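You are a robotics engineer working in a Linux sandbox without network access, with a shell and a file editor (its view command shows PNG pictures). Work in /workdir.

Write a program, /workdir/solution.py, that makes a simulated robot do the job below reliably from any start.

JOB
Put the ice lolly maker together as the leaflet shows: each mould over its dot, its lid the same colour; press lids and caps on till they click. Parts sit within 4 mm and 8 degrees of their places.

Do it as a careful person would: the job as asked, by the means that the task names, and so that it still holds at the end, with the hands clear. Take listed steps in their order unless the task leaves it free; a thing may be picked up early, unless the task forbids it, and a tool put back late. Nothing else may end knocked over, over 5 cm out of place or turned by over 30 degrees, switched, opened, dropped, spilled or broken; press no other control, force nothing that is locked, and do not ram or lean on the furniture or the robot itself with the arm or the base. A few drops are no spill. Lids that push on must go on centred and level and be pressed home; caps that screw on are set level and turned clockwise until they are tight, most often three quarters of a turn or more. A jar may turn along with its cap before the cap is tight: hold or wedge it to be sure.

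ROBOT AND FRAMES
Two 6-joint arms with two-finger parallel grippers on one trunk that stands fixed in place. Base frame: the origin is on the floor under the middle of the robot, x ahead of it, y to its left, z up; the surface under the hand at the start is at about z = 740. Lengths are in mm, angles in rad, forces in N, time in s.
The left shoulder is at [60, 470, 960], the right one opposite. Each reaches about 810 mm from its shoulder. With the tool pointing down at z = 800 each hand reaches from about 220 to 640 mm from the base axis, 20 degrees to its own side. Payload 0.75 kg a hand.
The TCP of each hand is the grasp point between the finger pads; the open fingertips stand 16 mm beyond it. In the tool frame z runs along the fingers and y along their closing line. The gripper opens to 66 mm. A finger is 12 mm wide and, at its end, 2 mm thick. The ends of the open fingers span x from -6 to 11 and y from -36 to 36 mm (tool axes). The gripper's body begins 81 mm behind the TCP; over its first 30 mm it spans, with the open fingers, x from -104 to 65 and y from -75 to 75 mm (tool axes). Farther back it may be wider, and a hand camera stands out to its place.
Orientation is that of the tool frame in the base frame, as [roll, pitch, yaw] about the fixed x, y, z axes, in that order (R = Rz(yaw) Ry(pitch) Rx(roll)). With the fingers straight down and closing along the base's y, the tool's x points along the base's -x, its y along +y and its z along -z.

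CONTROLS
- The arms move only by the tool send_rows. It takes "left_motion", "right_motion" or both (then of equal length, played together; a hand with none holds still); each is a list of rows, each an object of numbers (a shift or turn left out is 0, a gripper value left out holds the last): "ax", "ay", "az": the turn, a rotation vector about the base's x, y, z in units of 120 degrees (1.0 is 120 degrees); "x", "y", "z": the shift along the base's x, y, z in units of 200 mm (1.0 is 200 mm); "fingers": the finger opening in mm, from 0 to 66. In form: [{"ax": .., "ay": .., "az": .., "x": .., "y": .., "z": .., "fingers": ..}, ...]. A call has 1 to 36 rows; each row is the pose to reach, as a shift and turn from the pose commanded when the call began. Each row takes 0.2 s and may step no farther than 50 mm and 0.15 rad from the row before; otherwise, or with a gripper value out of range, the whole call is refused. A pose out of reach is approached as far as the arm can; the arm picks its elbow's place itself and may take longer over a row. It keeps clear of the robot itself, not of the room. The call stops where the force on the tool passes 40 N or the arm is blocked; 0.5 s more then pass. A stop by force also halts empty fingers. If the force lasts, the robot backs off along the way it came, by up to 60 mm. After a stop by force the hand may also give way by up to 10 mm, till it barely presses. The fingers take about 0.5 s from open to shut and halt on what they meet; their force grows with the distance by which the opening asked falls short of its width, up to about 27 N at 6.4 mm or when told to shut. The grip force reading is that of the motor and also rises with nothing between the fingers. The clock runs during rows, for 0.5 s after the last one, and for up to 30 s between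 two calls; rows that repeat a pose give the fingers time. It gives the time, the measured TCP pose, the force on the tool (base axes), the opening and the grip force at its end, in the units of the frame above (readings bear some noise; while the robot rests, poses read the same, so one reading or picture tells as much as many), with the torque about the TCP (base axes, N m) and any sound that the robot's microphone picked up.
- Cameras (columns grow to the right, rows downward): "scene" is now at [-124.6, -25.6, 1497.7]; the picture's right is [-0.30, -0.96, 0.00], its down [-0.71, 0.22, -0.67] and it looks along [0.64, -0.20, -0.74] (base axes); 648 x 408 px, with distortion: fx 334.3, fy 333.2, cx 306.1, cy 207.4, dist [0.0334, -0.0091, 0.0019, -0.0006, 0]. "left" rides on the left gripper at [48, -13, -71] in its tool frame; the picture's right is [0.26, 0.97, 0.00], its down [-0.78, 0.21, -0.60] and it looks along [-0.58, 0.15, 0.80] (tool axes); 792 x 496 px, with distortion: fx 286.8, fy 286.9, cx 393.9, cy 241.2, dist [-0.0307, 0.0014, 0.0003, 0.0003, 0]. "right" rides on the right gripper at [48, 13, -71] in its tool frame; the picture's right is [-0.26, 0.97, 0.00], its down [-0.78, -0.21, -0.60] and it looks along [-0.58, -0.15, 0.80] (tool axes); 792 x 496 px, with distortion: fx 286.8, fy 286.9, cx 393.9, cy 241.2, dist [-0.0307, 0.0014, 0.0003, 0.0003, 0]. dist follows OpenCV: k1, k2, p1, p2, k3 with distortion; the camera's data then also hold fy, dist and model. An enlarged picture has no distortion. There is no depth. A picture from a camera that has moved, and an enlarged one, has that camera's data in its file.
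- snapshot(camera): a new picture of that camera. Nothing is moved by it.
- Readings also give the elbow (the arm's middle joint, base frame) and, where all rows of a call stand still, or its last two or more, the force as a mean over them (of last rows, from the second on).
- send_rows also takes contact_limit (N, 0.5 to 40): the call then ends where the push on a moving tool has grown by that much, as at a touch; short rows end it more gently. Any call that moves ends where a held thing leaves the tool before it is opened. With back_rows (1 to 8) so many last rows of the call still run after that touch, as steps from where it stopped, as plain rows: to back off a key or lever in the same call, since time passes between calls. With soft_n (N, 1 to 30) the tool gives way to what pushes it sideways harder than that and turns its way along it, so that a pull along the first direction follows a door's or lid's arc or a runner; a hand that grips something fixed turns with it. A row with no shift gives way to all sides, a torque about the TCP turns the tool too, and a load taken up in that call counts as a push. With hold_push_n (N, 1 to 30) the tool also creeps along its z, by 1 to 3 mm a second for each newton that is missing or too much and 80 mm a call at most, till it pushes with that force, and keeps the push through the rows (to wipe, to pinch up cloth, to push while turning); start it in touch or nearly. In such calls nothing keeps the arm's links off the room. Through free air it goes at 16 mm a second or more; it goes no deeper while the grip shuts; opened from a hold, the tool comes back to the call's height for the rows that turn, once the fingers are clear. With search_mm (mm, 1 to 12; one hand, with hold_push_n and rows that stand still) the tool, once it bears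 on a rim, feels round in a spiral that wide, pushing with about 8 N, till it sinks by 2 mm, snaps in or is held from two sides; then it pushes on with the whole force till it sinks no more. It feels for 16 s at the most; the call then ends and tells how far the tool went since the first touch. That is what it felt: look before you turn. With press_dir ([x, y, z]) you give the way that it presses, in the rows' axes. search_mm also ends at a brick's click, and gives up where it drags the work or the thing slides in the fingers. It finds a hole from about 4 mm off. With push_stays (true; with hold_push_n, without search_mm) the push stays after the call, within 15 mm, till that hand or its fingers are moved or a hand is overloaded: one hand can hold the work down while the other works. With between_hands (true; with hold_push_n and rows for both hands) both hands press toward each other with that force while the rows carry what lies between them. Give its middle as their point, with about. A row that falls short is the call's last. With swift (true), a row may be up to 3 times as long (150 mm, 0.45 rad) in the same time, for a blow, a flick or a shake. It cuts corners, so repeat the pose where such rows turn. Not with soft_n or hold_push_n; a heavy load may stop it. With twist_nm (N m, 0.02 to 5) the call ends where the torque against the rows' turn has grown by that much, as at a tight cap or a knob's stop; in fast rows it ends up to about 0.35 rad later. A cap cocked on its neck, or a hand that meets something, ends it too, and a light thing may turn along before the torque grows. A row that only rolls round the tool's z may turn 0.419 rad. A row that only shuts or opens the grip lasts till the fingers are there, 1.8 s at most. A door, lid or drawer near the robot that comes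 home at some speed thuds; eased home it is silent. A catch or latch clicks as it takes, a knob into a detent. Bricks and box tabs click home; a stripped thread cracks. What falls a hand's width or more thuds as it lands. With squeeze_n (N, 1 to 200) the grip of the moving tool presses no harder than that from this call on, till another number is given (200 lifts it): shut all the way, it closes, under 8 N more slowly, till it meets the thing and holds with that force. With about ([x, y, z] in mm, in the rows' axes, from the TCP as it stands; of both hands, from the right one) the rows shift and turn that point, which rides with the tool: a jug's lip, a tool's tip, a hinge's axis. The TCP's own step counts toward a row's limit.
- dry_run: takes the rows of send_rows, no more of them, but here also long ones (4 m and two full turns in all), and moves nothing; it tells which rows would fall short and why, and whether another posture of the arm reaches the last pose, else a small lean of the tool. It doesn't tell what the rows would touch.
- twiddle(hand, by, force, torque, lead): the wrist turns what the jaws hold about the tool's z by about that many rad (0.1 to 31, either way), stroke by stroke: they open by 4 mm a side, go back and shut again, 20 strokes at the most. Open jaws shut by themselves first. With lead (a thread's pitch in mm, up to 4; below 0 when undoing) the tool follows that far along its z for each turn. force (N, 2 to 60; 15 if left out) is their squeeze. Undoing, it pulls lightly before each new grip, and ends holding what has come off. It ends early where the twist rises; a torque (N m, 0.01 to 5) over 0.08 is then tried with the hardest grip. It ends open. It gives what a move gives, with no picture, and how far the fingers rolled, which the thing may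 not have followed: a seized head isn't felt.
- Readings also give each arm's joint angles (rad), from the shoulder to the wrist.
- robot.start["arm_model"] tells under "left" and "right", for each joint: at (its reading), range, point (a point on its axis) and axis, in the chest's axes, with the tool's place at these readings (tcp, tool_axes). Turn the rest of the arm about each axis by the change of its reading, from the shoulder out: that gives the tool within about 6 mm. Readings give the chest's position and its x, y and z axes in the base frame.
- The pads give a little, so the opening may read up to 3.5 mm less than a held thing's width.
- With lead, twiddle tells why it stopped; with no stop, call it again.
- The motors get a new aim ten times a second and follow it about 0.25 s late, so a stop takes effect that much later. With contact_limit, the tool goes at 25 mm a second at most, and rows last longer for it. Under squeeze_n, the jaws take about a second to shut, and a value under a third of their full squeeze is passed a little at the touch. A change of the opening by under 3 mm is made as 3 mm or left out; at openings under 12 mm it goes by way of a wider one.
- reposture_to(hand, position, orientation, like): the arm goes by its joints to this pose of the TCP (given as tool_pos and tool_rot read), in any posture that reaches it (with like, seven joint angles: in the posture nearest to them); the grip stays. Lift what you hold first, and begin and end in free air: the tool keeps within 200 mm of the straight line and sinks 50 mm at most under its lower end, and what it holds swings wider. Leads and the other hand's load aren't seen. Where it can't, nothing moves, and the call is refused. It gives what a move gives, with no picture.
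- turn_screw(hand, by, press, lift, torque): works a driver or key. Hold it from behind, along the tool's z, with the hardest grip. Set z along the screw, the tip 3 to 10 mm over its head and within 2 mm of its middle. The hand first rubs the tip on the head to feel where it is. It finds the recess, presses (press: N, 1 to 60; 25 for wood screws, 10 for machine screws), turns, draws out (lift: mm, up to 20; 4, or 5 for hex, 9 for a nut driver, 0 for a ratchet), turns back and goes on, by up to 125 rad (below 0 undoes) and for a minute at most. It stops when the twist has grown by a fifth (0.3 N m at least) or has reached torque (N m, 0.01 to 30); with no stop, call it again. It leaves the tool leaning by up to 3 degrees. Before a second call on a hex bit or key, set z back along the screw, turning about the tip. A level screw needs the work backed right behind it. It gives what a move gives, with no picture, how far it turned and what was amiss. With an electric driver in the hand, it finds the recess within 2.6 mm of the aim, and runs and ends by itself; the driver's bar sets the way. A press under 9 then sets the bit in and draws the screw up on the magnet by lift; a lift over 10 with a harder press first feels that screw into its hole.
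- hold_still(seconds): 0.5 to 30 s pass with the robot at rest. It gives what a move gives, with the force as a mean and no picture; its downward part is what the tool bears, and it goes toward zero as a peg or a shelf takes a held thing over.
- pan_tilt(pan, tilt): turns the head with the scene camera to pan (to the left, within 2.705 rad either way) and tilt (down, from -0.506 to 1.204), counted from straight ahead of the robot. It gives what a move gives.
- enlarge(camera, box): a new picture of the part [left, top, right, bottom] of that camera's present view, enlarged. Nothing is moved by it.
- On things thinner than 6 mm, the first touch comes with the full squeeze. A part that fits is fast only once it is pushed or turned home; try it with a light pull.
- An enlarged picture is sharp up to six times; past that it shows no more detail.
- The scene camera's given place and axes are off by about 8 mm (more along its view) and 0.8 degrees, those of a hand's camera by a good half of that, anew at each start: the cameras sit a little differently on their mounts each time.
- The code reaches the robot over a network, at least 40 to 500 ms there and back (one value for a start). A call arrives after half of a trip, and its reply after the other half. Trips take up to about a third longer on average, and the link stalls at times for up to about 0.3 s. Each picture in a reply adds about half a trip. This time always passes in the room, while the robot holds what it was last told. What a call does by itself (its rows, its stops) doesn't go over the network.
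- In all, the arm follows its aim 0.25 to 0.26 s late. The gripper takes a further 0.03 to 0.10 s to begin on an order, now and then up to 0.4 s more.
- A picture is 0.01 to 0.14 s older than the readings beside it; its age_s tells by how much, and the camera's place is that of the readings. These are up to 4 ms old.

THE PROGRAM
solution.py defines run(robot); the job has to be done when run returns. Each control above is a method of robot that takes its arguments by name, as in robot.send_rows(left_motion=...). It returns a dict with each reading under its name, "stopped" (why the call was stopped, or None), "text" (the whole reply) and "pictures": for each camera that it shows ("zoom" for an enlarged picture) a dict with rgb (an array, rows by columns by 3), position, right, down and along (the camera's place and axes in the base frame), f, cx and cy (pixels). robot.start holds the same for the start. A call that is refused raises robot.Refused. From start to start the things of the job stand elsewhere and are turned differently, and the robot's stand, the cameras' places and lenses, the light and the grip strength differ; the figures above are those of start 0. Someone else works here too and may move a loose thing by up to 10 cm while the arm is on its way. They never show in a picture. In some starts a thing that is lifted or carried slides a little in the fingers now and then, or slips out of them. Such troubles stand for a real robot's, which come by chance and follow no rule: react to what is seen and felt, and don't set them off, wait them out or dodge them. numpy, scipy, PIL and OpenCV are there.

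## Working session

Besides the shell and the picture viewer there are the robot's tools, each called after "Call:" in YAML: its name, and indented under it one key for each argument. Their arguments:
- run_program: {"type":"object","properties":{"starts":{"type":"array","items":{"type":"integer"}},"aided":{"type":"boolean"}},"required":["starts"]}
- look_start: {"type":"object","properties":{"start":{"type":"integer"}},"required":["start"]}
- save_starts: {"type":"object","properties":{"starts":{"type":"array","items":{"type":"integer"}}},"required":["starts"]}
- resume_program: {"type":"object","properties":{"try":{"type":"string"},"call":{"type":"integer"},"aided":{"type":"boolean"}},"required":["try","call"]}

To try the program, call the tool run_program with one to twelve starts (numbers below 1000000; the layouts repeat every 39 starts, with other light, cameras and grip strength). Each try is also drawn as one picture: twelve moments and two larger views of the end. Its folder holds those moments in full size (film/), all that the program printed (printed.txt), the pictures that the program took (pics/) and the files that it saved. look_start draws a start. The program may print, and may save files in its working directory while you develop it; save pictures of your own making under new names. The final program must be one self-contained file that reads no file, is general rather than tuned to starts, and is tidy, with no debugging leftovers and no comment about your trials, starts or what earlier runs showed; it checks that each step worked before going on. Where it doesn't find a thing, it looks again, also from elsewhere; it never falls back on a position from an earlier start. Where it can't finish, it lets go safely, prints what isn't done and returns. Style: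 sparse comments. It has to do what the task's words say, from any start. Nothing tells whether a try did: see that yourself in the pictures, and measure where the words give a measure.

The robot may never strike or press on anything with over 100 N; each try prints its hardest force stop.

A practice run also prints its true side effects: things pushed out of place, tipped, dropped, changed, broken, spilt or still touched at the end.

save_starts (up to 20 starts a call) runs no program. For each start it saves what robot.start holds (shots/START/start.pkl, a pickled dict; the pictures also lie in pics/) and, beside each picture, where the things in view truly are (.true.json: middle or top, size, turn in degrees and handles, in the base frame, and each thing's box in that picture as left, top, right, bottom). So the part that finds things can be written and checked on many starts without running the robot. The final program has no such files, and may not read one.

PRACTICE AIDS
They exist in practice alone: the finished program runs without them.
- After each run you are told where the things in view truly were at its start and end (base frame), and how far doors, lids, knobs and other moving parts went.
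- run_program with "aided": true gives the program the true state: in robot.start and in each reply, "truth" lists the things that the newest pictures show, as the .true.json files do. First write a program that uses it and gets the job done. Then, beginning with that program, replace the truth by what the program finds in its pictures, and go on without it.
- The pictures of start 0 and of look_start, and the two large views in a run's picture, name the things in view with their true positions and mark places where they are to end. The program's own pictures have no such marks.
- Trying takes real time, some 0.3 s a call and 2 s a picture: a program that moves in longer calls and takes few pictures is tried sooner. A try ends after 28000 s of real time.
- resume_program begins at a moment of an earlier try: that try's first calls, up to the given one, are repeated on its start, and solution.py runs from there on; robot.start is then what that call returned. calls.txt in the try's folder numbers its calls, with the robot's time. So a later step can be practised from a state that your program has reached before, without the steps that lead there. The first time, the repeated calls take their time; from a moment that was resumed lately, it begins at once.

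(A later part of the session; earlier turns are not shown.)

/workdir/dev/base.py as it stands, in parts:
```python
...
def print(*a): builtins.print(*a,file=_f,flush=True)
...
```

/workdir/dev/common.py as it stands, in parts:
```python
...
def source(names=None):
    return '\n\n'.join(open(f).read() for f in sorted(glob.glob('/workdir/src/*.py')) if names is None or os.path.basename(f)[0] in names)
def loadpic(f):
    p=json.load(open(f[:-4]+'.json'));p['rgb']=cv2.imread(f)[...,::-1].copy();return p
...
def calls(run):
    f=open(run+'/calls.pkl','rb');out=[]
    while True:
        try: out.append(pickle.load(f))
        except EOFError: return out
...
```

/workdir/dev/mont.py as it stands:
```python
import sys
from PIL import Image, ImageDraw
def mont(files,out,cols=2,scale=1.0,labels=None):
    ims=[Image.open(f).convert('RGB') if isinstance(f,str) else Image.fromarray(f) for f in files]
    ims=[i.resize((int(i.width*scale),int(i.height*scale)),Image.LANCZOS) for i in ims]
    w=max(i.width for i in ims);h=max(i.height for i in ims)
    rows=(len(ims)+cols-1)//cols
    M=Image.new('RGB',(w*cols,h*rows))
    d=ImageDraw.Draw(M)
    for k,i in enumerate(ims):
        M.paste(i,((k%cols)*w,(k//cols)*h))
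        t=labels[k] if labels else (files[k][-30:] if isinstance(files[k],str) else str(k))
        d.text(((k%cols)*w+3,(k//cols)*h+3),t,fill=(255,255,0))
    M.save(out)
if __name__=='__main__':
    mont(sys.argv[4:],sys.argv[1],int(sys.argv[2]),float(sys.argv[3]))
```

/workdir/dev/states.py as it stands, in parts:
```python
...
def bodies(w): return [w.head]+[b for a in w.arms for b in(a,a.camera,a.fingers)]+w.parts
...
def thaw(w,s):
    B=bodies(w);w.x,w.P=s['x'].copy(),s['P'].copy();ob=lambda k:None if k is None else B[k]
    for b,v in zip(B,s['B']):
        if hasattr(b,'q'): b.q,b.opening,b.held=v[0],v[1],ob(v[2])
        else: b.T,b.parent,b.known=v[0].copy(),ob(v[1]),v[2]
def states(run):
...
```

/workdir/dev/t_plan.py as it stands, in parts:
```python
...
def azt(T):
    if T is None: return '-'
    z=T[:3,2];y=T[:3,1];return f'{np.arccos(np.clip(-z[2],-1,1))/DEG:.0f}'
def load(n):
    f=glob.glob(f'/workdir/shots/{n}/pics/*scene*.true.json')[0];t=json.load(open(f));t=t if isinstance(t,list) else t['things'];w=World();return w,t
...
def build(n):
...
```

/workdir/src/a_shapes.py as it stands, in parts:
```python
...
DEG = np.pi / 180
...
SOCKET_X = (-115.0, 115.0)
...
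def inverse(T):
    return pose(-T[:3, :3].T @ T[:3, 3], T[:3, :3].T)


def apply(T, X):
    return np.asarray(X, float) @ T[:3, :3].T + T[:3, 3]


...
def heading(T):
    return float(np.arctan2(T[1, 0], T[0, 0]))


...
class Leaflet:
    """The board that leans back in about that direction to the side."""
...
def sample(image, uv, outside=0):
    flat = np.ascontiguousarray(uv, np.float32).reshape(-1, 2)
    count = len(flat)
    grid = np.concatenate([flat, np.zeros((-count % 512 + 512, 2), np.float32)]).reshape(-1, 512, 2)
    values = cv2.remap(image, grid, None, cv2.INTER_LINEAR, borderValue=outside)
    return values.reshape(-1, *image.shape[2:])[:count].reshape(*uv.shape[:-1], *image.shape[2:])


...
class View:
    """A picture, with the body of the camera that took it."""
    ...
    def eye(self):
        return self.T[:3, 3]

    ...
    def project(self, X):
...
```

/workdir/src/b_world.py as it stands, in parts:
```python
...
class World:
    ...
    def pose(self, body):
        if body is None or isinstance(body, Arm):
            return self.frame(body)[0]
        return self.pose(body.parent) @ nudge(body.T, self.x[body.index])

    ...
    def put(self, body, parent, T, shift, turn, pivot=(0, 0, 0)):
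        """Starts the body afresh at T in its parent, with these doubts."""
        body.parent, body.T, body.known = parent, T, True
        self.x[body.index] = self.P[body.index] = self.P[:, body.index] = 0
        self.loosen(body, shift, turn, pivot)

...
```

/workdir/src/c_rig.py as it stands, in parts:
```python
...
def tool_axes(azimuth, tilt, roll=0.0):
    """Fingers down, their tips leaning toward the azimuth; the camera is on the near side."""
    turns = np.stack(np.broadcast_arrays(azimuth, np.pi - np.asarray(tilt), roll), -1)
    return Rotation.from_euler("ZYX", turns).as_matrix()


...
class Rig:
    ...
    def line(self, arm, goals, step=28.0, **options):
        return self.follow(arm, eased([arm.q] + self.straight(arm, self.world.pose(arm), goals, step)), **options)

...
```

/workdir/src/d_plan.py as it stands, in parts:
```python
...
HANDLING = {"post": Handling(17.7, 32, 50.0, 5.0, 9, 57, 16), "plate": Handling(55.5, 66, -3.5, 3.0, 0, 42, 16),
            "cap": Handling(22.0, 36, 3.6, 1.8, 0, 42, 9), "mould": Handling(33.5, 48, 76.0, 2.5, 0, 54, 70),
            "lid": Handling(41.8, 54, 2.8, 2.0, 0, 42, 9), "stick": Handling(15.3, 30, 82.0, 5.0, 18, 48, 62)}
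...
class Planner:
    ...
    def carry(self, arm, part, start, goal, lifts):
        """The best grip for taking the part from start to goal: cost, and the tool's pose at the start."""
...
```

```bash
cd /workdir && sed -n '/plate at/,$p' runs/015_start12/log.txt | cut -c1-220 | head -50; echo;  sed -n '/plate at/,/cap at/p' runs/015_start16/log.txt | cut -c1-220 | head -50
```

```text
[109] plate at [630.  27.] -> base [0. 0.] right cost 13.3 az80 tilt43 cpu 1.2 real 226
  [111] look right plate=0.95/d0.8 | 
  [113] look right plate=0.91/d0.9 | 
  [113] settle 0 [-1.2 -1.   5.7] 0.5deg
  [117] settle 4 [-0.7  0.3 -2.3] 0.8deg
  [118] look right plate=0.64/d0.5 | 
[120] TROUBLE the fingers didn't close on the plate
  [128] look head stick=0.89/d0.1 stick=0.86/d0.2 stick=0.84/d0.1 stick=0.78/d0.2 | 
[128] plate at [630.  28.] -> base [0. 0.] right cost 14.4 az78 tilt43 cpu 1.1 real 253
  [130] look right plate=0.94/d0.4 | 
  [132] look right plate=0.90/d0.6 | 
  [132] settle 0 [-0.5 -0.9  3.8] 0.4deg
  [137] settle 5 [-1.  -0.7  0.9] 1.0deg
  [138] look right plate=0.66/d0.3 | 
[140] TROUBLE the fingers didn't close on the plate
  [148] look head stick=0.84/d0.1 stick=0.87/d0.1 stick=0.83/d0.1 stick=0.84/d0.1 | 
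[148] plate at [630.  30.] -> base [0. 0.] right cost 15.9 az78 tilt38 cpu 1.2 real 283
  [150] look right plate=0.95/d0.5 | 
  [152] look right plate=0.89/d0.6 | 
  [153] settle 1 [ 0.9 -0.1 -2.5] 0.2deg
  [155] settle 2 [-0.1  0.5  1.8] 0.3deg
  [156] look right plate=0.92/d0.5 | 
  [159] !! stopped in row 5 (right hand): the held thing left the tool; the commanded pose is now the measured one None ['stopped in row 5 (right hand): the held thing left the tool; the commanded pose is now the measure
[159] TROUBLE the plate slipped out of the fingers
  [166] search plate MISSING
  [166] search plate MISSING
  [166] look head stick=0.90/d0.1 stick=0.87/d0.1 stick=0.89/d0.1 stick=0.87/d0.1 | 
  [168] look right  | 
  [168] search plate MISSING
  [170] look right  | 
  [170] search plate MISSING
  [172] look right  | 
  [172] search plate MISSING
  [174] look right  | 
  [174] search plate MISSING
  [177] look left  | 
  [177] search plate MISSING
  [179] look left  | 
  [179] search plate MISSING
  [181] look left  | 
  [181] search plate MISSING
  [183] look left  | 
  [183] search plate MISSING
[183] TROUBLE the plate isn't found
  [190] search plate MISSING
  [190] search plate MISSING
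  [190] look head stick=0.85/d0.0 stick=0.84/d0.0 stick=0.84/d0.0 stick=0.78/d0.0 | 
  [192] look right  | 
  [192] search plate MISSING
  [194] look right  | 

[80] plate at [639. -53.] -> base [0. 0.] right cost 11.3 az85 tilt27 cpu 1.0 real 192
  [82] look right plate=0.85/d0.5 | 
  [84] look right plate=0.93/d0.2 | 
  [85] settle 1 [-2.2 -0.7  3. ] 0.4deg
  [90] settle 5 [3.2 2.2 9.8] 1.6deg
[90] TROUBLE the fingers don't get round the plate
  [98] look head stick=0.65/d0.1 stick=0.92/d0.1 stick=0.62/d0.2 stick=0.73/d0.1 | 
[98] plate at [637. -53.] -> base [0. 0.] right cost 13.2 az85 tilt22 cpu 1.0 real 221
  [100] look right plate=0.87/d0.6 | 
  [102] look right plate=0.94/d0.6 | 
  [103] settle 1 [-1.9 -1.1 -0.7] 0.3deg
  [108] settle 5 [3.4 2.5 9.7] 1.3deg
[108] TROUBLE the fingers don't get round the plate
  [116] look head stick=0.68/d0.1 stick=0.87/d0.1 stick=0.64/d0.1 stick=0.73/d0.1 | 
[116] plate at [635. -56.] -> base [0. 0.] right cost 12.7 az84 tilt36 cpu 1.1 real 251
  [118] look right plate=0.92/d0.6 | 
  [120] look right plate=0.92/d0.5 | 
  [121] settle 1 [-0.3 -0.   2.7] 0.8deg
  [126] settle 5 [1.6 1.5 5.7] 1.1deg
[126] TROUBLE the fingers don't get round the plate
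  [134] look head stick=0.72/d0.2 stick=0.84/d0.1 stick=0.72/d0.1 stick=0.66/d0.2 | 
[134] plate at [632. -57.] -> base [0. 0.] right cost 14.8 az83 tilt36 cpu 1.2 real 282
  [136] look right plate=0.91/d0.6 | 
  [138] look right plate=0.95/d0.3 | 
  [138] settle 0 [-0.  -0.9  2.2] 0.4deg
  [139] settle 1 [-0.8 -0.2  0.8] 0.4deg
  [140] look right plate=0.82/d0.5 | 
  [144] look right base=0.98/d0.5 post=-X/d0.4 post=-X/d0.5 | 
  [144] HELD plate True [0.85] d4.6 2.6deg lean 2.8
  [146] look right base=0.95/d0.3 post=0.88/d0.3 post=-X/d0.3 | 
  [147] look head base=0.99/d0.1 post=0.97/d0.1 post=0.92/d0.1 | 
  [147] look held plate True [0.85 0.98] d1.4 0.8deg lean 1.0
  [150] settle 3 [-0.   0.5  1.6] 0.5deg
  [158] sink p0:16.7(-1,0)F2 p0:11.8(-0,1)F3 p0:5.7(-2,0)F4 p0:3.5(-2,1)F5 p0:1.9(0,1)F4 p0:0.9(-0,1)F4 p0:1.3(-1,1)F3 p4:1.0(0,1)F9
  [160] look right base=0.99/d0.4 post=0.98/d0.8 post=-X/d0.4 | 
  [160] look held plate True [0.79] d1.4 0.7deg lean 0.4
  [160] look sits [1.2 1.3 0.3] 0.4
  [160] release az93 tilt41 opening 56.0 span 56.0
  [163] look right plate=0.96/d0.4 base=0.96/d0.3 | 
[163] cap at [ 405. -126.] -> plate [-115.    0.] right cost 2.8 az-50 tilt36 cpu 0.2 real 337
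```

```bash
cd /workdir && ls runs/015_start6/ov | sed -n '/031[0-9]/p;/032[0-5]/p' | tr '\n' ' '; cat dev/ov.py; python3 dev/ov.py 015_start6 0,0,1584,992 2 319 321 324 325 2>&1 | tail -2; python3 - <<'E'
import pickle
f=open('/workdir/runs/015_start6/calls.pkl','rb')
while True:
    try:n,name,k,r=pickle.load(f)
    except EOFError:break
    if 309<=n<=326:
        t=[(x['centre'],x.get('yaw')) for x in r.get('truth',[]) if 'blue lolly' in x['name']]
        print(n,name,r.get('left_tool_pos'),r.get('left_ft_force'),r.get('left_opening'),t)
E
```

```text
0313.jpg 0313h0.jpg 0315.jpg 0315h0.jpg 0321.jpg 0321h0.jpg 0324.jpg 0325.jpg import sys,glob,cv2
sys.path.insert(0,'/workdir/dev')
from mont import mont
run=glob.glob('/workdir/runs/'+sys.argv[1]+'*')[0];box=[int(x) for x in sys.argv[2].split(',')];cols=int(sys.argv[3]);ims=[]
for n in sys.argv[4:]:
    im=cv2.imread(glob.glob(f'{run}/ov/{n.zfill(4 if n.isdigit() else 5)}*')[0])[...,::-1]
    if len(box)>=4: im=im[box[1]:box[3],box[0]:box[2]]
    im=im.copy();cv2.putText(im,n,(30,25),0,.8,(255,255,0),2);ims.append(im)
mont(ims,'/workdir/v/a.png',cols,min(1.5,1500/cols/ims[0].shape[1]))
                  ~~~~~~~~~~~~~~~~~~~~~~~~~~~~~~~~~~~~~~~~~~~~~~~~~~~~~~~~~~^^^
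IndexError: list index out of range
309 snapshot None None None [([474.0, 206.0, 784.0], 163.0)]
310 send_rows [477.1, 210.1, 836.2] [3.8, -2.6, 6.5] 33.2 [([473.0, 205.0, 784.0], 163.0)]
311 send_rows [475.7, 210.7, 864.2] [0.6, -0.1, -6.1] 33.2 [([472.0, 207.0, 812.0], 163.0)]
312 send_rows [285.7, 46.5, 981.0] [8.4, -13.6, 0.5] 33.2 [([282.0, 38.0, 928.0], 133.0)]
313 snapshot None None None [([282.0, 38.0, 928.0], 133.0)]
314 send_rows [283.1, 51.7, 849.2] [0.8, -1.6, 4.0] 33.2 [([278.0, 43.0, 796.0], 133.0)]
315 snapshot None None None [([278.0, 43.0, 796.0], 133.0)]
316 send_rows [284.6, 48.8, 844.8] [1.1, -1.5, 3.8] 33.2 [([280.0, 39.0, 792.0], 133.0)]
317 send_rows [283.6, 50.0, 843.5] [-1.2, 2.6, 0.4] 33.2 [([278.0, 41.0, 791.0], 133.0)]
318 send_rows [282.2, 50.4, 837.5] [-2.4, 5.8, 3.0] 33.2 [([277.0, 42.0, 785.0], 133.0)]
319 send_rows [283.4, 50.6, 835.2] [-2.5, 4.4, 3.5] 33.2 [([278.0, 42.0, 782.0], 133.0)]
320 send_rows [283.5, 50.5, 835.1] [-0.9, 1.2, 2.4] 33.2 [([278.0, 42.0, 782.0], 133.0)]
321 snapshot None None None [([278.0, 42.0, 782.0], 133.0)]
322 send_rows [283.8, 50.7, 834.9] [-4.1, 6.3, 1.2] 48.3 [([370.0, 17.0, 19.0], 85.0)]
323 send_rows [284.0, 50.0, 858.4] [1.2, -1.6, -7.1] 48.3 [([368.0, 18.0, 18.0], 84.0)]
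324 snapshot None None None [([368.0, 18.0, 18.0], 84.0)]
325 enlarge None None None [([368.0, 18.0, 18.0], 84.0)]
326 send_rows [258.8, 467.1, 1050.9] [5.8, -0.2, 2.1] 48.3 [([368.0, 18.0, 18.0], 84.0)]
```

```bash
cd /workdir && python3 dev/ov.py 015_start6 0,0,1584,992 2 315 321 325 332s 2>&1 | tail -2
```

```text
(no output)
```

View /workdir/v/a.png

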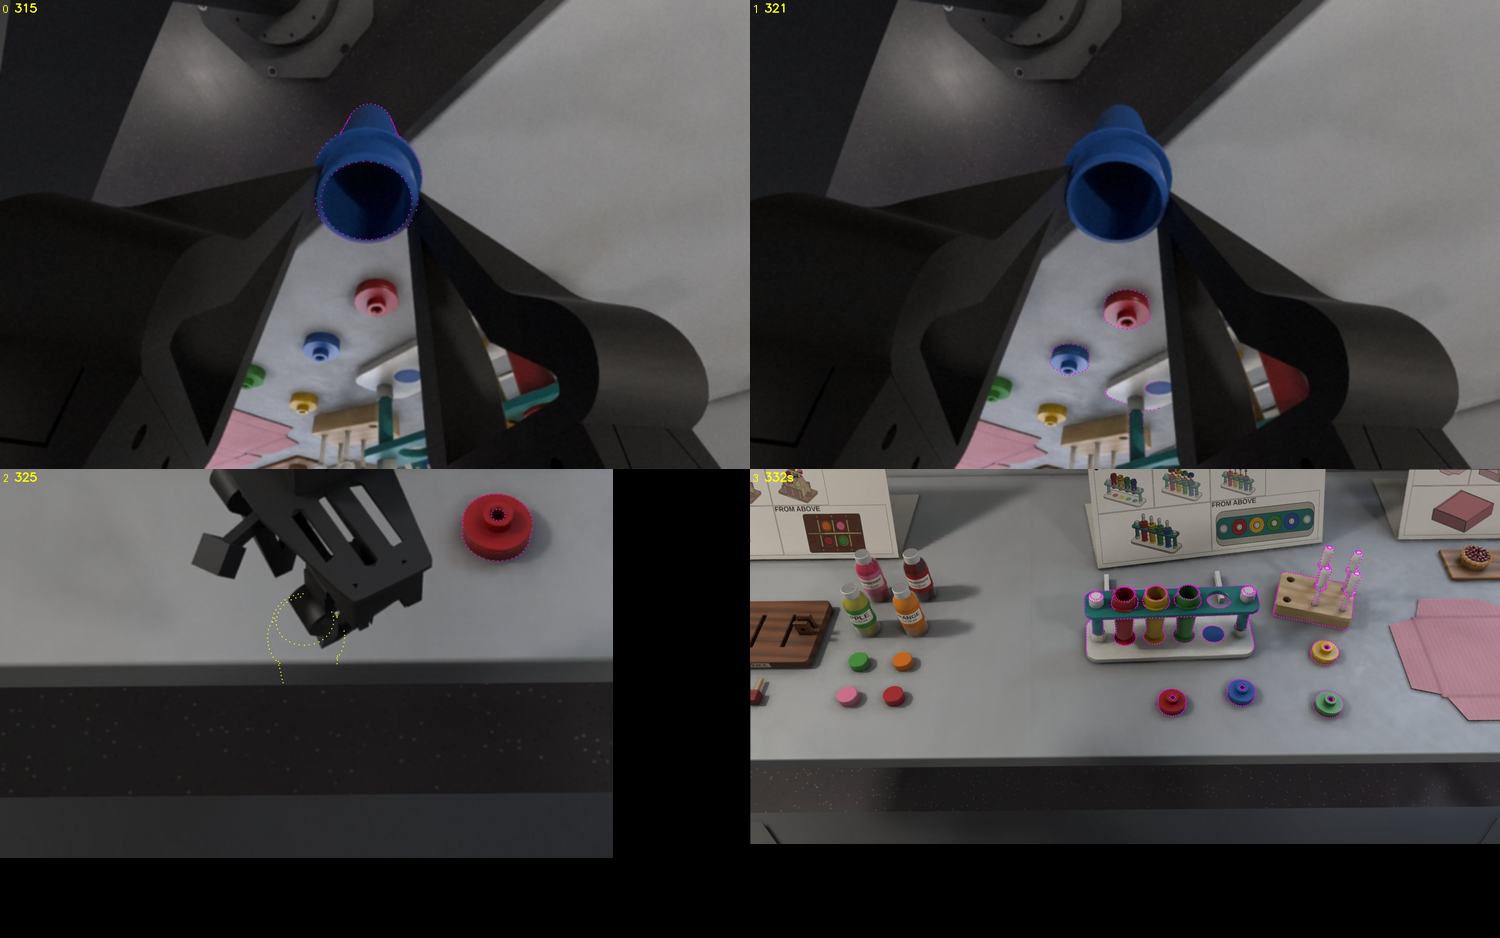

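```bash
cd /workdir && python3 - <<'E'
import pickle
for run,side,rng in ('015_start12','right',[(113,121),(153,160)]),('015_start16','right',[(84,91)]),('015_start6','right',[]),('015_start18','right',[]):
  f=open(f'/workdir/runs/{run}/calls.pkl','rb')
  while True:
    try:n,name,k,r=pickle.load(f)
    except EOFError:break
    if any(a<=n<=b for a,b in rng):
        t=[(x['centre'],x.get('yaw')) for x in r.get('truth',[]) if 'plate' in x['name']]
        print(n,name,r.get(side+'_tool_pos'),r.get(side+'_tool_rot'),r.get(side+'_ft_force'),r.get(side+'_opening'),t)
E
grep -A12 "plate at" runs/015_start6/log.txt runs/015_start18/log.txt -h | grep -E "plate at|settle|TROUBLE|HELD" | cut -c1-120; python3 dev/ov.py 015_start12 0,0,1584,992 2 113 118 156 166s
```

```text
113 snapshot None None None None [([624.0, 22.0, 757.0], -93.0)]
114 send_rows [616.1, -83.2, 765.5] [-2.974, 0.742, -1.66] [5.4, 2.3, 1.9] 65.9 [([624.0, 22.0, 757.0], -93.0)]
115 send_rows [615.1, -83.2, 762.8] [-2.983, 0.742, -1.669] [-15.7, -8.9, 7.7] 65.9 [([624.0, 22.0, 757.0], -93.0)]
116 send_rows [615.4, -80.5, 764.3] [-2.981, 0.743, -1.672] [-2.2, -1.7, -4.9] 65.9 [([624.0, 23.0, 757.0], -93.0)]
117 send_rows [615.8, -80.1, 765.8] [-2.972, 0.743, -1.662] [15.4, 7.8, -7.7] 65.9 [([624.0, 23.0, 757.0], -93.0)]
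118 snapshot None None None None [([624.0, 23.0, 757.0], -93.0)]
119 send_rows [616.4, -80.3, 766.6] [-2.967, 0.746, -1.663] [13.2, 7.3, -2.9] 57.4 [([624.0, 24.0, 758.0], -94.0)]
120 send_rows [616.3, -80.0, 767.0] [-2.965, 0.747, -1.66] [5.3, 1.9, -1.0] 65.9 [([624.0, 24.0, 757.0], -94.0)]
121 send_rows [252.7, -474.0, 1060.9] [-3.135, -0.008, 3.12] [6.1, -0.6, 2.6] 65.9 [([624.0, 24.0, 757.0], -94.0)]
153 send_rows [614.5, -76.3, 779.4] [-2.978, 0.63, -1.695] [-19.7, -9.8, 5.3] 65.9 [([624.0, 25.0, 757.0], -95.0)]
154 send_rows [615.2, -76.4, 769.3] [-2.972, 0.633, -1.695] [-5.5, -3.1, 4.5] 65.9 [([624.0, 25.0, 757.0], -95.0)]
155 send_rows [613.5, -75.7, 769.3] [-2.983, 0.623, -1.703] [1.3, 0.6, -6.1] 65.9 [([624.0, 25.0, 757.0], -95.0)]
156 snapshot None None None None [([624.0, 25.0, 757.0], -95.0)]
157 send_rows [614.0, -75.0, 770.1] [-2.977, 0.628, -1.702] [5.9, 3.1, -1.4] 56.6 [([625.0, 26.0, 758.0], -96.0)]
158 send_rows [614.3, -74.4, 796.9] [-2.983, 0.621, -1.7] [1.9, 0.1, -7.8] 56.2 [([627.0, 26.0, 772.0], -97.0)]
159 send_rows [619.6, -72.2, 893.8] [-2.967, 0.625, -1.695] [-3.0, -1.5, 1.0] 0.0 [([665.0, 19.0, 756.0], -92.0)]
160 send_rows [250.0, -476.4, 1066.2] [-3.126, -0.003, 3.12] [6.5, 0.5, 3.9] 0.0 [([665.0, 19.0, 756.0], -92.0)]
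84 snapshot None None None None [([640.0, -55.0, 757.0], -90.0)]
85 send_rows [639.3, -158.5, 791.1] [-2.908, 0.461, -1.519] [-18.2, -7.2, 2.8] 65.9 [([640.0, -55.0, 757.0], -90.0)]
86 send_rows [643.9, -156.8, 784.1] [-2.882, 0.468, -1.524] [1.5, -0.8, 9.0] 65.9 [([642.0, -53.0, 757.0], -90.0)]
87 send_rows [644.0, -156.7, 783.6] [-2.892, 0.471, -1.529] [-13.8, -4.4, 11.8] 65.6 [([642.0, -53.0, 758.0], -90.0)]
88 send_rows [644.2, -156.8, 783.4] [-2.892, 0.473, -1.531] [6.0, 0.7, 15.9] 65.9 [([642.0, -53.0, 758.0], -90.0)]
89 send_rows [644.5, -156.3, 783.4] [-2.892, 0.475, -1.525] [-14.4, -6.6, 18.5] 65.9 [([642.0, -53.0, 758.0], -90.0)]
90 send_rows [644.7, -155.9, 783.3] [-2.894, 0.473, -1.527] [-12.7, -6.5, 19.8] 65.6 [([642.0, -52.0, 758.0], -90.0)]
91 send_rows [262.6, -478.1, 1033.1] [3.07, 0.01, -3.038] [7.6, 0.1, 3.6] 65.9 [([638.0, -56.0, 757.0], -91.0)]
[81] plate at [644. -62.] -> base [0. 0.] right cost 8.9 az87 tilt31 cpu 1.0 real 189
  [86] settle 1 [0.3 1.4 3.2] 0.4deg
  [91] settle 5 [2.6 2.2 5.9] 1.0deg
[91] TROUBLE the fingers don't get round the plate
[99] plate at [644. -63.] -> base [0. 0.] right cost 11.0 az87 tilt31 cpu 1.0 real 217
  [104] settle 1 [ 0.3  0.8 -0.3] 0.3deg
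  [109] settle 5 [2.1 1.8 6. ] 0.9deg
[109] TROUBLE the fingers don't get round the plate
[117] plate at [643. -64.] -> base [0. 0.] right cost 13.2 az87 tilt31 cpu 1.2 real 246
  [122] settle 1 [-0.7  0.4 -1.2] 0.3deg
  [123] settle 1 [-1.2  0.5  0.8] 0.3deg
  [128] HELD plate True [0.82] d2.6 0.3deg lean 0.9
  [134] settle 3 [-0.5 -0.4 -0.8] 0.7deg
[103] plate at [612. -58.] -> base [0. 0.] left cost 10.7 az-76 tilt38 cpu 0.8 real 239
  [110] settle 2 [ 0.1  1.3 -2.1] 1.0deg
  [115] settle 5 [ 2.9 -2.2  8.6] 1.2deg
[115] TROUBLE the fingers don't get round the plate
[123] plate at [609. -56.] -> base [0. 0.] right cost 10.5 az92 tilt27 cpu 0.9 real 275
  [128] settle 1 [ 2.1 -1.2  0.5] 0.7deg
  [133] settle 5 [5.1 1.2 9.3] 1.0deg
[133] TROUBLE the fingers don't get round the plate
[141] plate at [606. -57.] -> base [0. 0.] right cost 10.2 az87 tilt43 cpu 1.1 real 308
  [147] settle 2 [ 0.7 -0.3 -3.9] 0.1deg
  [148] settle 1 [-0.4  1.  -0.7] 0.2deg
[151] TROUBLE the fingers didn't close on the plate
[159] plate at [603. -56.] -> base [0. 0.] right cost 9.9 az90 tilt31 cpu 1.0 real 339
  [164] settle 1 [ 0.2 -0.5 -0. ] 0.5deg
  [165] settle 1 [ 0.  -0.6 -0.1] 0.4deg
  [175] settle 2 [ 0.7 -0.4  0.1] 0.4deg
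```

View /workdir/v/a.png

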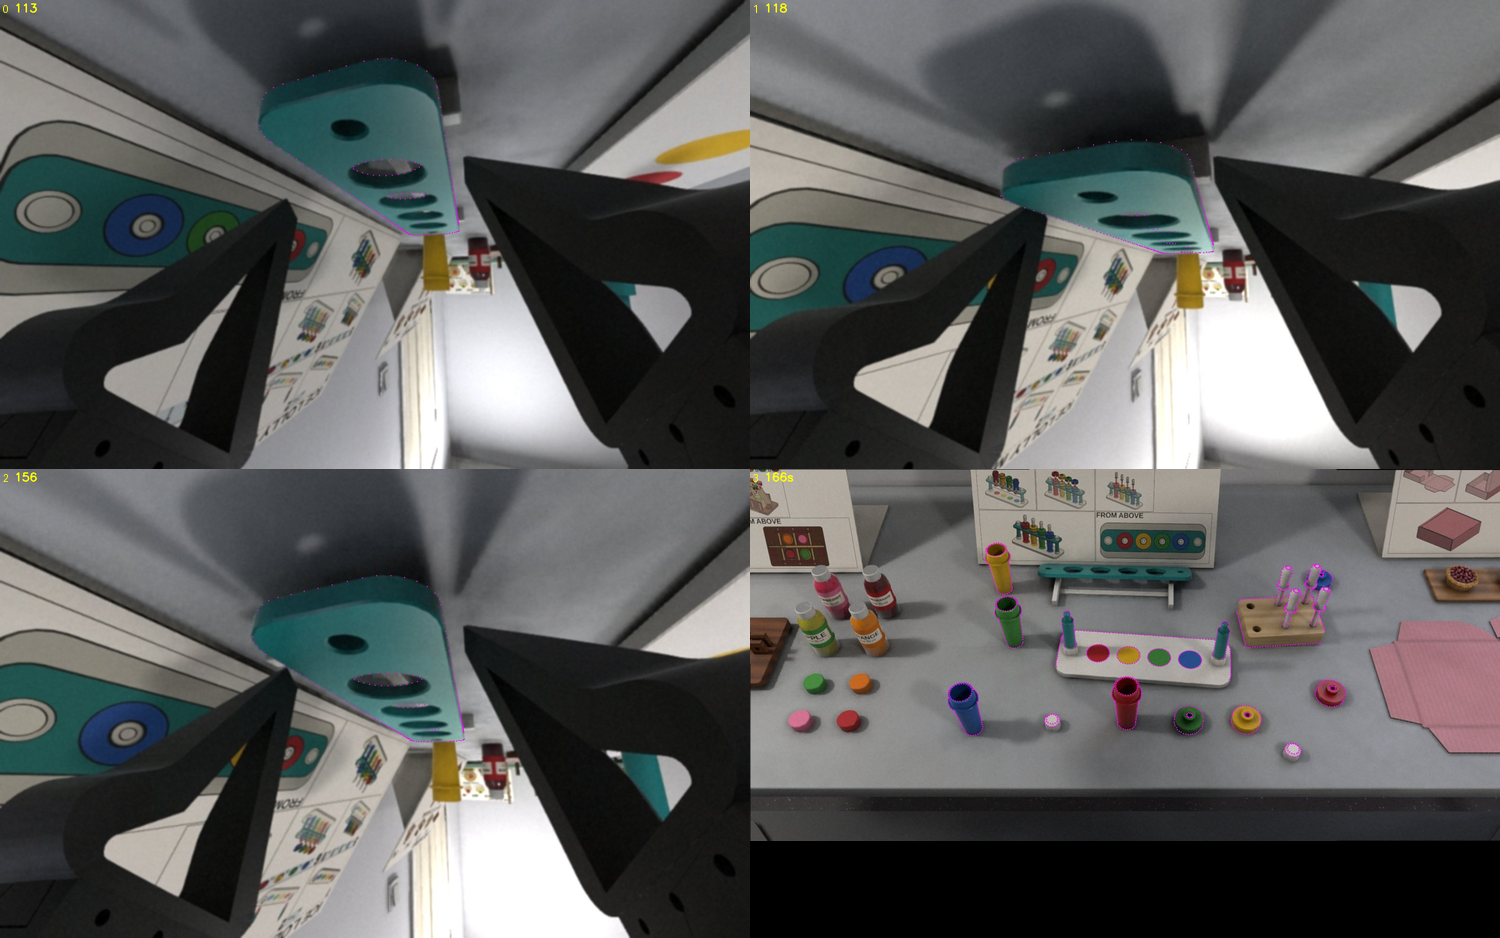

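```bash
cd /workdir && cat dev/raw.py dev/states.py dev/common.py; ls runs/015_start12/pics | sed -n '/^0*16[0-9]/p' | head -20; ls runs/015_start12/pics | wc -l; ls runs/015_start12/pics | head -5
```

```text
from common import *
def picmap(run):
    C=calls(run);files=sorted(glob.glob(run+'/pics/*.png'),key=lambda f:int(os.path.basename(f).split('_')[0]))[3:];k=0;m={}
    for n,name,kw,r in C[1:]:
        for c in (r.get('pictures') or {}): m[n]=files[k];k+=1
    return m
if __name__=='__main__':
    run=glob.glob('/workdir/runs/'+sys.argv[1]+'*')[0];m=picmap(run);box=[int(x) for x in sys.argv[2].split(',')];cols=int(sys.argv[3]);ims=[]
    for n in sys.argv[4:]:
        im=cv2.imread(m[int(n)])[...,::-1]
        if len(box)>=4: im=im[box[1]:box[3],box[0]:box[2]]
        ims.append(np.clip(im*1.35,0,255).astype(np.uint8))
    mont(ims,'/workdir/v/a.png',cols,1500/cols/ims[0].shape[1],sys.argv[4:])
"""Replays a run with its own program and saves the filter's state before each look."""
from common import *
import tempfile
def bodies(w): return [w.head]+[b for a in w.arms for b in(a,a.camera,a.fingers)]+w.parts
def freeze(w):
    B=bodies(w);ix=lambda b:None if b is None else next(k for k,c in enumerate(B) if c is b)
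    return dict(x=w.x.copy(),P=w.P.copy(),B=[(b.q,b.opening,ix(b.held)) if hasattr(b,'q') else (b.T.copy(),ix(b.parent),b.known) for b in B])
def thaw(w,s):
    B=bodies(w);w.x,w.P=s['x'].copy(),s['P'].copy();ob=lambda k:None if k is None else B[k]
    for b,v in zip(B,s['B']):
        if hasattr(b,'q'): b.q,b.opening,b.held=v[0],v[1],ob(v[2])
        else: b.T,b.parent,b.known=v[0].copy(),ob(v[1]),v[2]
def states(run):
    run=glob.glob('/workdir/runs/'+run+'*')[0]
    if os.path.exists(run+'/states.pkl'): return pickle.load(open(run+'/states.pkl','rb'))
    here=os.getcwd();os.chdir(tempfile.mkdtemp());G={};exec(open(run+'/solution.py').read(),G);r=Replay(run);out={}
    def hook(name):
        old=getattr(G['Rig'],name)
        def f(s,*a):
            v=old(s,*a);out[r.n]=dict(freeze(s.world),file=r.file,cam=bodies(s.world).index(v.camera),big=v.image.shape[1]>1000);return v
        setattr(G['Rig'],name,f)
    hook('hand_view');hook('head_view')
    try: G['_run'](r)
    except BaseException as e: print('replay ended',r.n,repr(e))
    os.chdir(here);pickle.dump(out,open(run+'/states.pkl','wb'));return out
if __name__=='__main__':
    for r in sys.argv[1:]: print(r,len(states(r)))
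import sys,glob,json,pickle,os
import numpy as np, cv2
np.set_printoptions(precision=2,suppress=True,linewidth=200)
from mont import mont
def source(names=None):
    return '\n\n'.join(open(f).read() for f in sorted(glob.glob('/workdir/src/*.py')) if names is None or os.path.basename(f)[0] in names)
def loadpic(f):
    p=json.load(open(f[:-4]+'.json'));p['rgb']=cv2.imread(f)[...,::-1].copy();return p
def overlay(v,pts,k=2,cols=None,gain=1.3):
    im=cv2.resize(np.clip(v.image*gain,0,255).astype(np.uint8),None,fx=k,fy=k,interpolation=cv2.INTER_CUBIC)
    for j,X in enumerate(pts):
        for u in v.project(X): cv2.circle(im,tuple(((u+.5)*k-.5).round().astype(int).clip(-9999,9999)),1,(cols or [(255,0,255)]*99)[j],-1)
    return im
def calls(run):
    f=open(run+'/calls.pkl','rb');out=[]
    while True:
        try: out.append(pickle.load(f))
        except EOFError: return out
class Replay:
    """Gives back a run's recorded replies."""
    class Refused(Exception): pass
    def __init__(s,run,skip=0):
        s.run=run;s.C=calls(run);s.n=0;s.files=sorted(glob.glob(run+'/pics/*.png'),key=lambda f:int(os.path.basename(f).split('_')[0]));s.k=3
        s.start=s.C[0][3]
        for c,p in s.start['pictures'].items(): p['rgb']=cv2.imread(glob.glob(f'{run}/pics/000_{c}.png')[0])[...,::-1].copy()
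        s.last=s.start
    def __getattr__(s,name):
        def call(**k):
            s.n+=1
            if s.n>=len(s.C): raise KeyboardInterrupt('end of record')
            n,nm,kk,r=s.C[s.n]
            if nm!=name: raise KeyboardInterrupt(f'diverged at {n}: {nm} vs {name}')
            for c,p in (r.get('pictures') or {}).items():
                f=s.files[s.k];s.k+=1;assert c in f,(c,f);r=dict(r,pictures={c:dict(p,rgb=cv2.imread(f)[...,::-1].copy())});s.file=f
            s.last=r;return r
        return call
162_right.json
162_right.png
168_zoom.json
168_zoom.png
169_zoom.json
169_zoom.png
238
000_left.json
000_left.png
000_right.json
000_right.png
000_scene.json
```

```bash
cd /workdir/dev && cat > t_rail.py <<'E'
from common import *
from states import *
exec(source('abcd'))
S=states('015_start12')
# rectified top views in the plate's first frame
w=World();first=max(n for n in S if n<=113);thaw(w,S[first]);P=w.pose(w.plate);print(P[:3,3],heading(P)/DEG)
ims=[]
for n,zs in ((111,(754,)),(113,(754,)),(172,(754,)),(170,(754,))):
    s=S[n];thaw(w,s);cam=bodies(w)[s['cam']];v=View(loadpic(s['file']),cam);v.T=w.pose(cam)
    for z in zs:
        g=np.mgrid[80:-80:-.25,-150:150:.25];X=apply(P,np.stack([g[1],g[0],0*g[0]+z-P[2,3]],-1))
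        im=np.clip(sample(v.image,v.project(X))*1.3,0,255).astype(np.uint8).copy()
        for x in range(-140,141,20): cv2.line(im,((x+150)*4,0),((x+150)*4,14),(255,255,0));cv2.putText(im,str(x),((x+150)*4-14,30),0,.5,(255,255,0))
        for y in range(-60,61,20): cv2.line(im,(0,(80-y)*4),(14,(80-y)*4),(255,255,0));cv2.putText(im,str(y),(18,(80-y)*4),0,.5,(255,255,0))
        ims.append(im)
mont(ims,'/workdir/v/a.png',2,.62)
E
python3 t_rail.py
```

```text
Trouble: the fingers didn't close on the plate.
Trouble: the fingers didn't close on the plate.
Trouble: the plate slipped out of the fingers.
Trouble: the plate isn't found.
Trouble: the plate isn't found.
Trouble: the plate isn't found.
Trouble: the plate isn't found.
Not done: plate on the base, cap on the plate, cap on the plate, red mould on the plate, yellow mould on the plate, green mould on the plate, blue mould on the plate, red lid on the red mould, yellow lid on the yellow mould, green lid on the green mould, blue lid on the blue mould, stick on the red lid, stick on the yellow lid, stick on the green lid, stick on the blue lid
[629.86  26.83 753.89] 87.68400875535852
```

View /workdir/v/a.png

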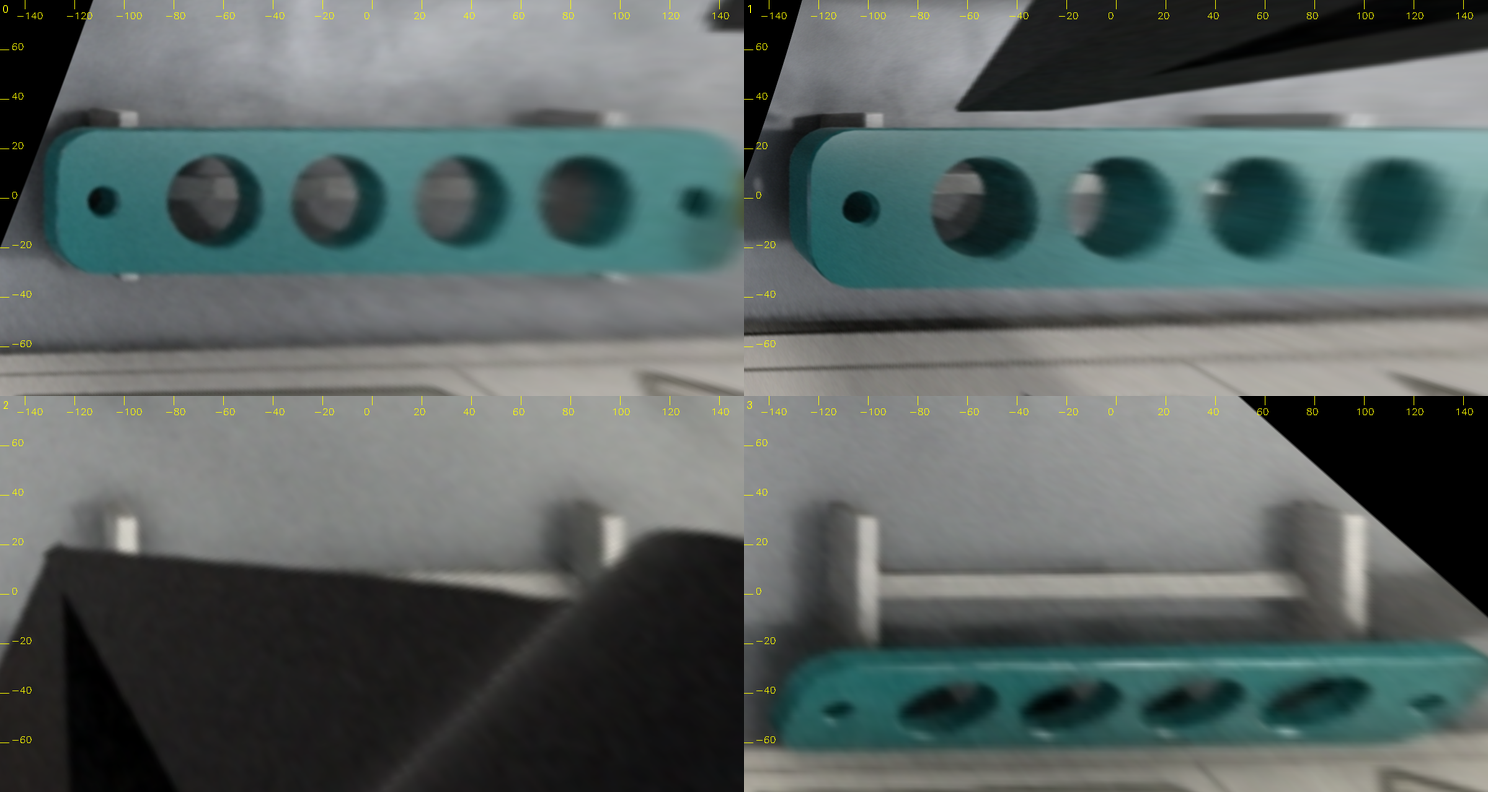

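```bash
cd /workdir/dev && cat t_leaf2.py | head -20; cat > t_plate.py <<'E'
from t_plan import *
import t_plan
def mk(alongs,rolls,offs,most=48):
    def g(part):
        out=[]
        for tilt,roll,along,off in itertools.product(np.arange(0,most+1,6)*DEG,rolls,alongs,offs):
            R=tool_axes(0.,tilt,roll*DEG);tips=np.array([along+4*np.sin(tilt),off,-3.5+6*np.sin(tilt)-(0 if off else 18*abs(np.sin(roll*DEG)))])
            out.append((pose(tips-R@[2.5,0,16],R),(tilt/(28*DEG))**2+(roll/(9 if off else 6))**2+(along/60)**2))
        return out
    return g
OPT={'side':(mk((-70,-48,-24,0),range(-12,13,6),[0]),66),'web':(mk((-72,-24),range(-24,25,6),[-22.7,22.7]),28),'end':(mk((-112,),range(-12,13,6),[0]),66)}
for n in range(20):
    w=build(n);pl=Planner(w);B=w.base.T
    if w.plate.T[0,3]<560: continue
    w.put(w.head,None,np.eye(4),1,0)
    for p,x in zip(w.posts,SOCKET_X): p.T=B@pose([x,0,12])
    L=Leaflet.__new__(Leaflet);L.T=pose([max(w.plate.T[0,3]+60,B[0,3]+175),B[1,3],740]);pl.leaflets=[L]
    out=f'{n} p{w.plate.T[:2,3]} '
    for name,(g,op) in OPT.items():
        t_plan.grips=g;t_plan.HANDLING['plate']=HANDLING['plate']._replace(opening=op);out+='| '+name
        for a in w.arms:
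            c,tool=pl.carry(a,w.plate,w.plate.T,B@pose([0,0,84]),(35,28))
            if tool is None: out+=f' {a.name[0]} -        ';continue
            G=inverse(w.plate.T)@tool;out+=f' {a.name[0]}{c:4.1f} t{azt(tool)} r{abs(np.arcsin(tool[2,1]))/DEG:.0f} a{abs(apply(G,[2.5,0,16])[0]):.0f}'
    print(out)
E
python3 t_plate.py
```

```text
from common import *
import time
exec(source('abcd'))
class Cam: parent=None
SLOPE=np.array([np.sin(.55),0,np.cos(.55)])
def leaflet(view,side):
    t=np.linspace(-.9,.9,12)[:,None]
    a,b=212.*EYE[1],150.*SLOPE
    X,N,T=(np.concatenate(c) for c in zip(*[(b+s*u+t*v,s*unit(u)+0*t,unit(v)+0*t) for u,v in((a,b),(b,a)) for s in(-1,1)]))
    grid=np.mgrid[-150:150:6,-300:300:6,0:1].reshape(3,-1).T
    found=[]
    for yaw in np.arange(-20,21,2.5)*DEG:
        P=pose([650,side,TABLE],rot(UP*yaw));Y=apply(P,X)
        s=view.contrast(Y,view.normals(Y,N@P[:3,:3].T,T@P[:3,:3].T)[1],np.full(len(X),'white'),grid,2.5)
        found.append((s.max(),pose(P[:3,3]+grid[s.argmax()],P[:3,:3])))
    return (*max(found,key=lambda f:f[0]),X)
ims=[]
for f in glob.glob('runs/0[01][17]*/pics/*_scene.png'):
    if '/000_' in f: continue
    v=View(loadpic(f),Cam);pts=[]
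2 p[603.  -8.] | side l 8.4 t42 r4 a67 r13.1 t49 r8 a67| web l 7.1 t36 r5 a70 r 5.6 t22 r11 a71| end l40.0 t25 r5 a110 r 9.0 t31 r5 a110
3 p[ 599. -110.] | side l -         r 3.8 t19 r6 a47| web l -         r 2.1 t19 r6 a23| end l -         r 5.5 t13 r6 a111
6 p[631. -66.] | side l -         r51.3 t38 r10 a68| web l -         r 5.3 t32 r10 a22| end l -         r 9.0 t31 r5 a110
7 p[597.  33.] | side l 4.9 t36 r0 a68 r -        | web l 3.5 t25 r5 a22 r10.3 t30 r16 a70| end l 5.9 t24 r0 a110 r -        
8 p[573.  34.] | side l 4.5 t30 r0 a68 r 8.0 t36 r5 a68| web l 3.5 t30 r0 a70 r 4.9 t25 r5 a70| end l 5.4 t24 r0 a110 r 8.3 t36 r0 a110
12 p[624.  22.] | side l -         r -        | web l 8.0 t27 r11 a70 r 7.7 t32 r10 a70| end l55.9 t32 r10 a110 r14.2 t43 r9 a109
13 p[587.  12.] | side l11.8 t49 r8 a21 r 7.6 t42 r4 a67| web l 4.3 t31 r5 a22 r 6.5 t22 r11 a71| end l 7.0 t24 r0 a110 r 7.4 t31 r5 a110
14 p[623. -20.] | side l -         r 6.1 t42 r0 a67| web l60.1 t33 r22 a70 r 5.6 t32 r10 a22| end l -         r 7.2 t19 r6 a111
16 p[640. -55.] | side l -         r42.3 t49 r8 a67| web l -         r 7.3 t31 r5 a70| end l -         r13.4 t43 r9 a109
18 p[614. -47.] | side l -         r12.6 t43 r9 a67| web l 7.0 t32 r10 a70 r 5.5 t22 r11 a71| end l 8.7 t36 r5 a110 r14.0 t43 r9 a109
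19 p[564. -20.] | side l12.1 t43 r9 a45 r 4.0 t25 r5 a46| web l 4.5 t25 r5 a70 r 2.7 t25 r5 a22| end l38.2 t30 r0 a110 r 5.1 t18 r0 a111
```

```bash
cd /workdir/dev && cat > t_edge.py <<'E'
from common import *
exec(source('abcd'))
class Cam: parent=None
for f in sorted(glob.glob('/workdir/runs/01[235]*/pics/*_scene.png')):
    if '/000_' in f: continue
    v=View(loadpic(f),Cam);g=np.mgrid[150:500:10,-200:200:10,740:741][...,0].transpose(1,2,0)
    print(f.split('/')[3][4:].ljust(8),np.median(sample(v.image,v.project(g)).max(2),1).astype(int))
E
python3 t_edge.py
```

```text
start0   [ 37  37  36  36  35  34  34  83  85  90  96  95  91  89  89  89  97 106 106  99  95 105 122 145 135 123 118 121 135 146 117 110 105 100  91]
start1   [ 36  35  35  36  35  34  34  33  34  86  88  94  95  92  90  92  96 101 104 105 105  99  91  88 105 117 145 136 130 114 116 139 145 121 110]
start2   [ 35  34  34  32  31  31  30  22  24  43 102 109 110 110 108 108 104  96  92  90  96 106 107 105 100  93 102 111 114 132 122 124 135 129 134]
start3   [ 36  35  35  35  33  34  33  34  30  21  24  43 104 105 104 102 102 105 106 108 109 105 104 105 105 107 109 111 109 100  85  83 143 140 132]
start4   [ 39  38  38  38  38  38  37  36  79  96 102 110 114 113 110 109 110 111 114 114 110 104  93  77 114 148 146 134 112 116 124 147 145 134 107]
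start11  [ 38  38  39  37  37  36  35  34  47  89  90  98 102 104 107 108 105 102 105 105 102  97  82  77 105 150 149 130 109 111 126 152 152 124 105]
start12  [ 36  35  34  34  33  31  30  30  23  21  37  71 104 102 103 102 103 104 103  92  88  88  97 103 104 107 104  99  88  88 114 145 141 114 119]
start16  [ 34  34  34  33  32  33  34  34  24  19  20  20  20  20  19  24  48 103 109 108 106 105 105 105 106 108 109 111 111 111 110 103  88  84  86]
start17  [ 33  33  33  33  32  31  31  29  78  85  89  96  94  92  93  87  87  89  90  93  97  97  93  84  77  99 136 139 119 118 111 126 136 141 104]
start18  [ 36  36  36  35  33  32  31  23  23  44  76 103 100  96  85  86  87  87  94  97  96 100 101 100  96  82 141 146 138 118 111 113 126 147 148]
start5   [ 33  33  33  33  31  40  87  88  94  98  89  87  93 102 105 102 101 107 105  98  89  87 130 133 123 117 113 115 138 145 142 107 105 101 101]
start6   [ 39  38  37  36  35  36  37  38  37  24  24  24  24  24  24  29  49  94 119 115 111 110 108 105 111 113 112 115 116 118 117 114 106  94  88]
start7   [ 36  36  35  34  33  32  32  27  22  30  44 107 108 108 105 103 100  97  96  96 100 102 106 109 111 111 110  97  81 116 149 148 123 116 113]
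```

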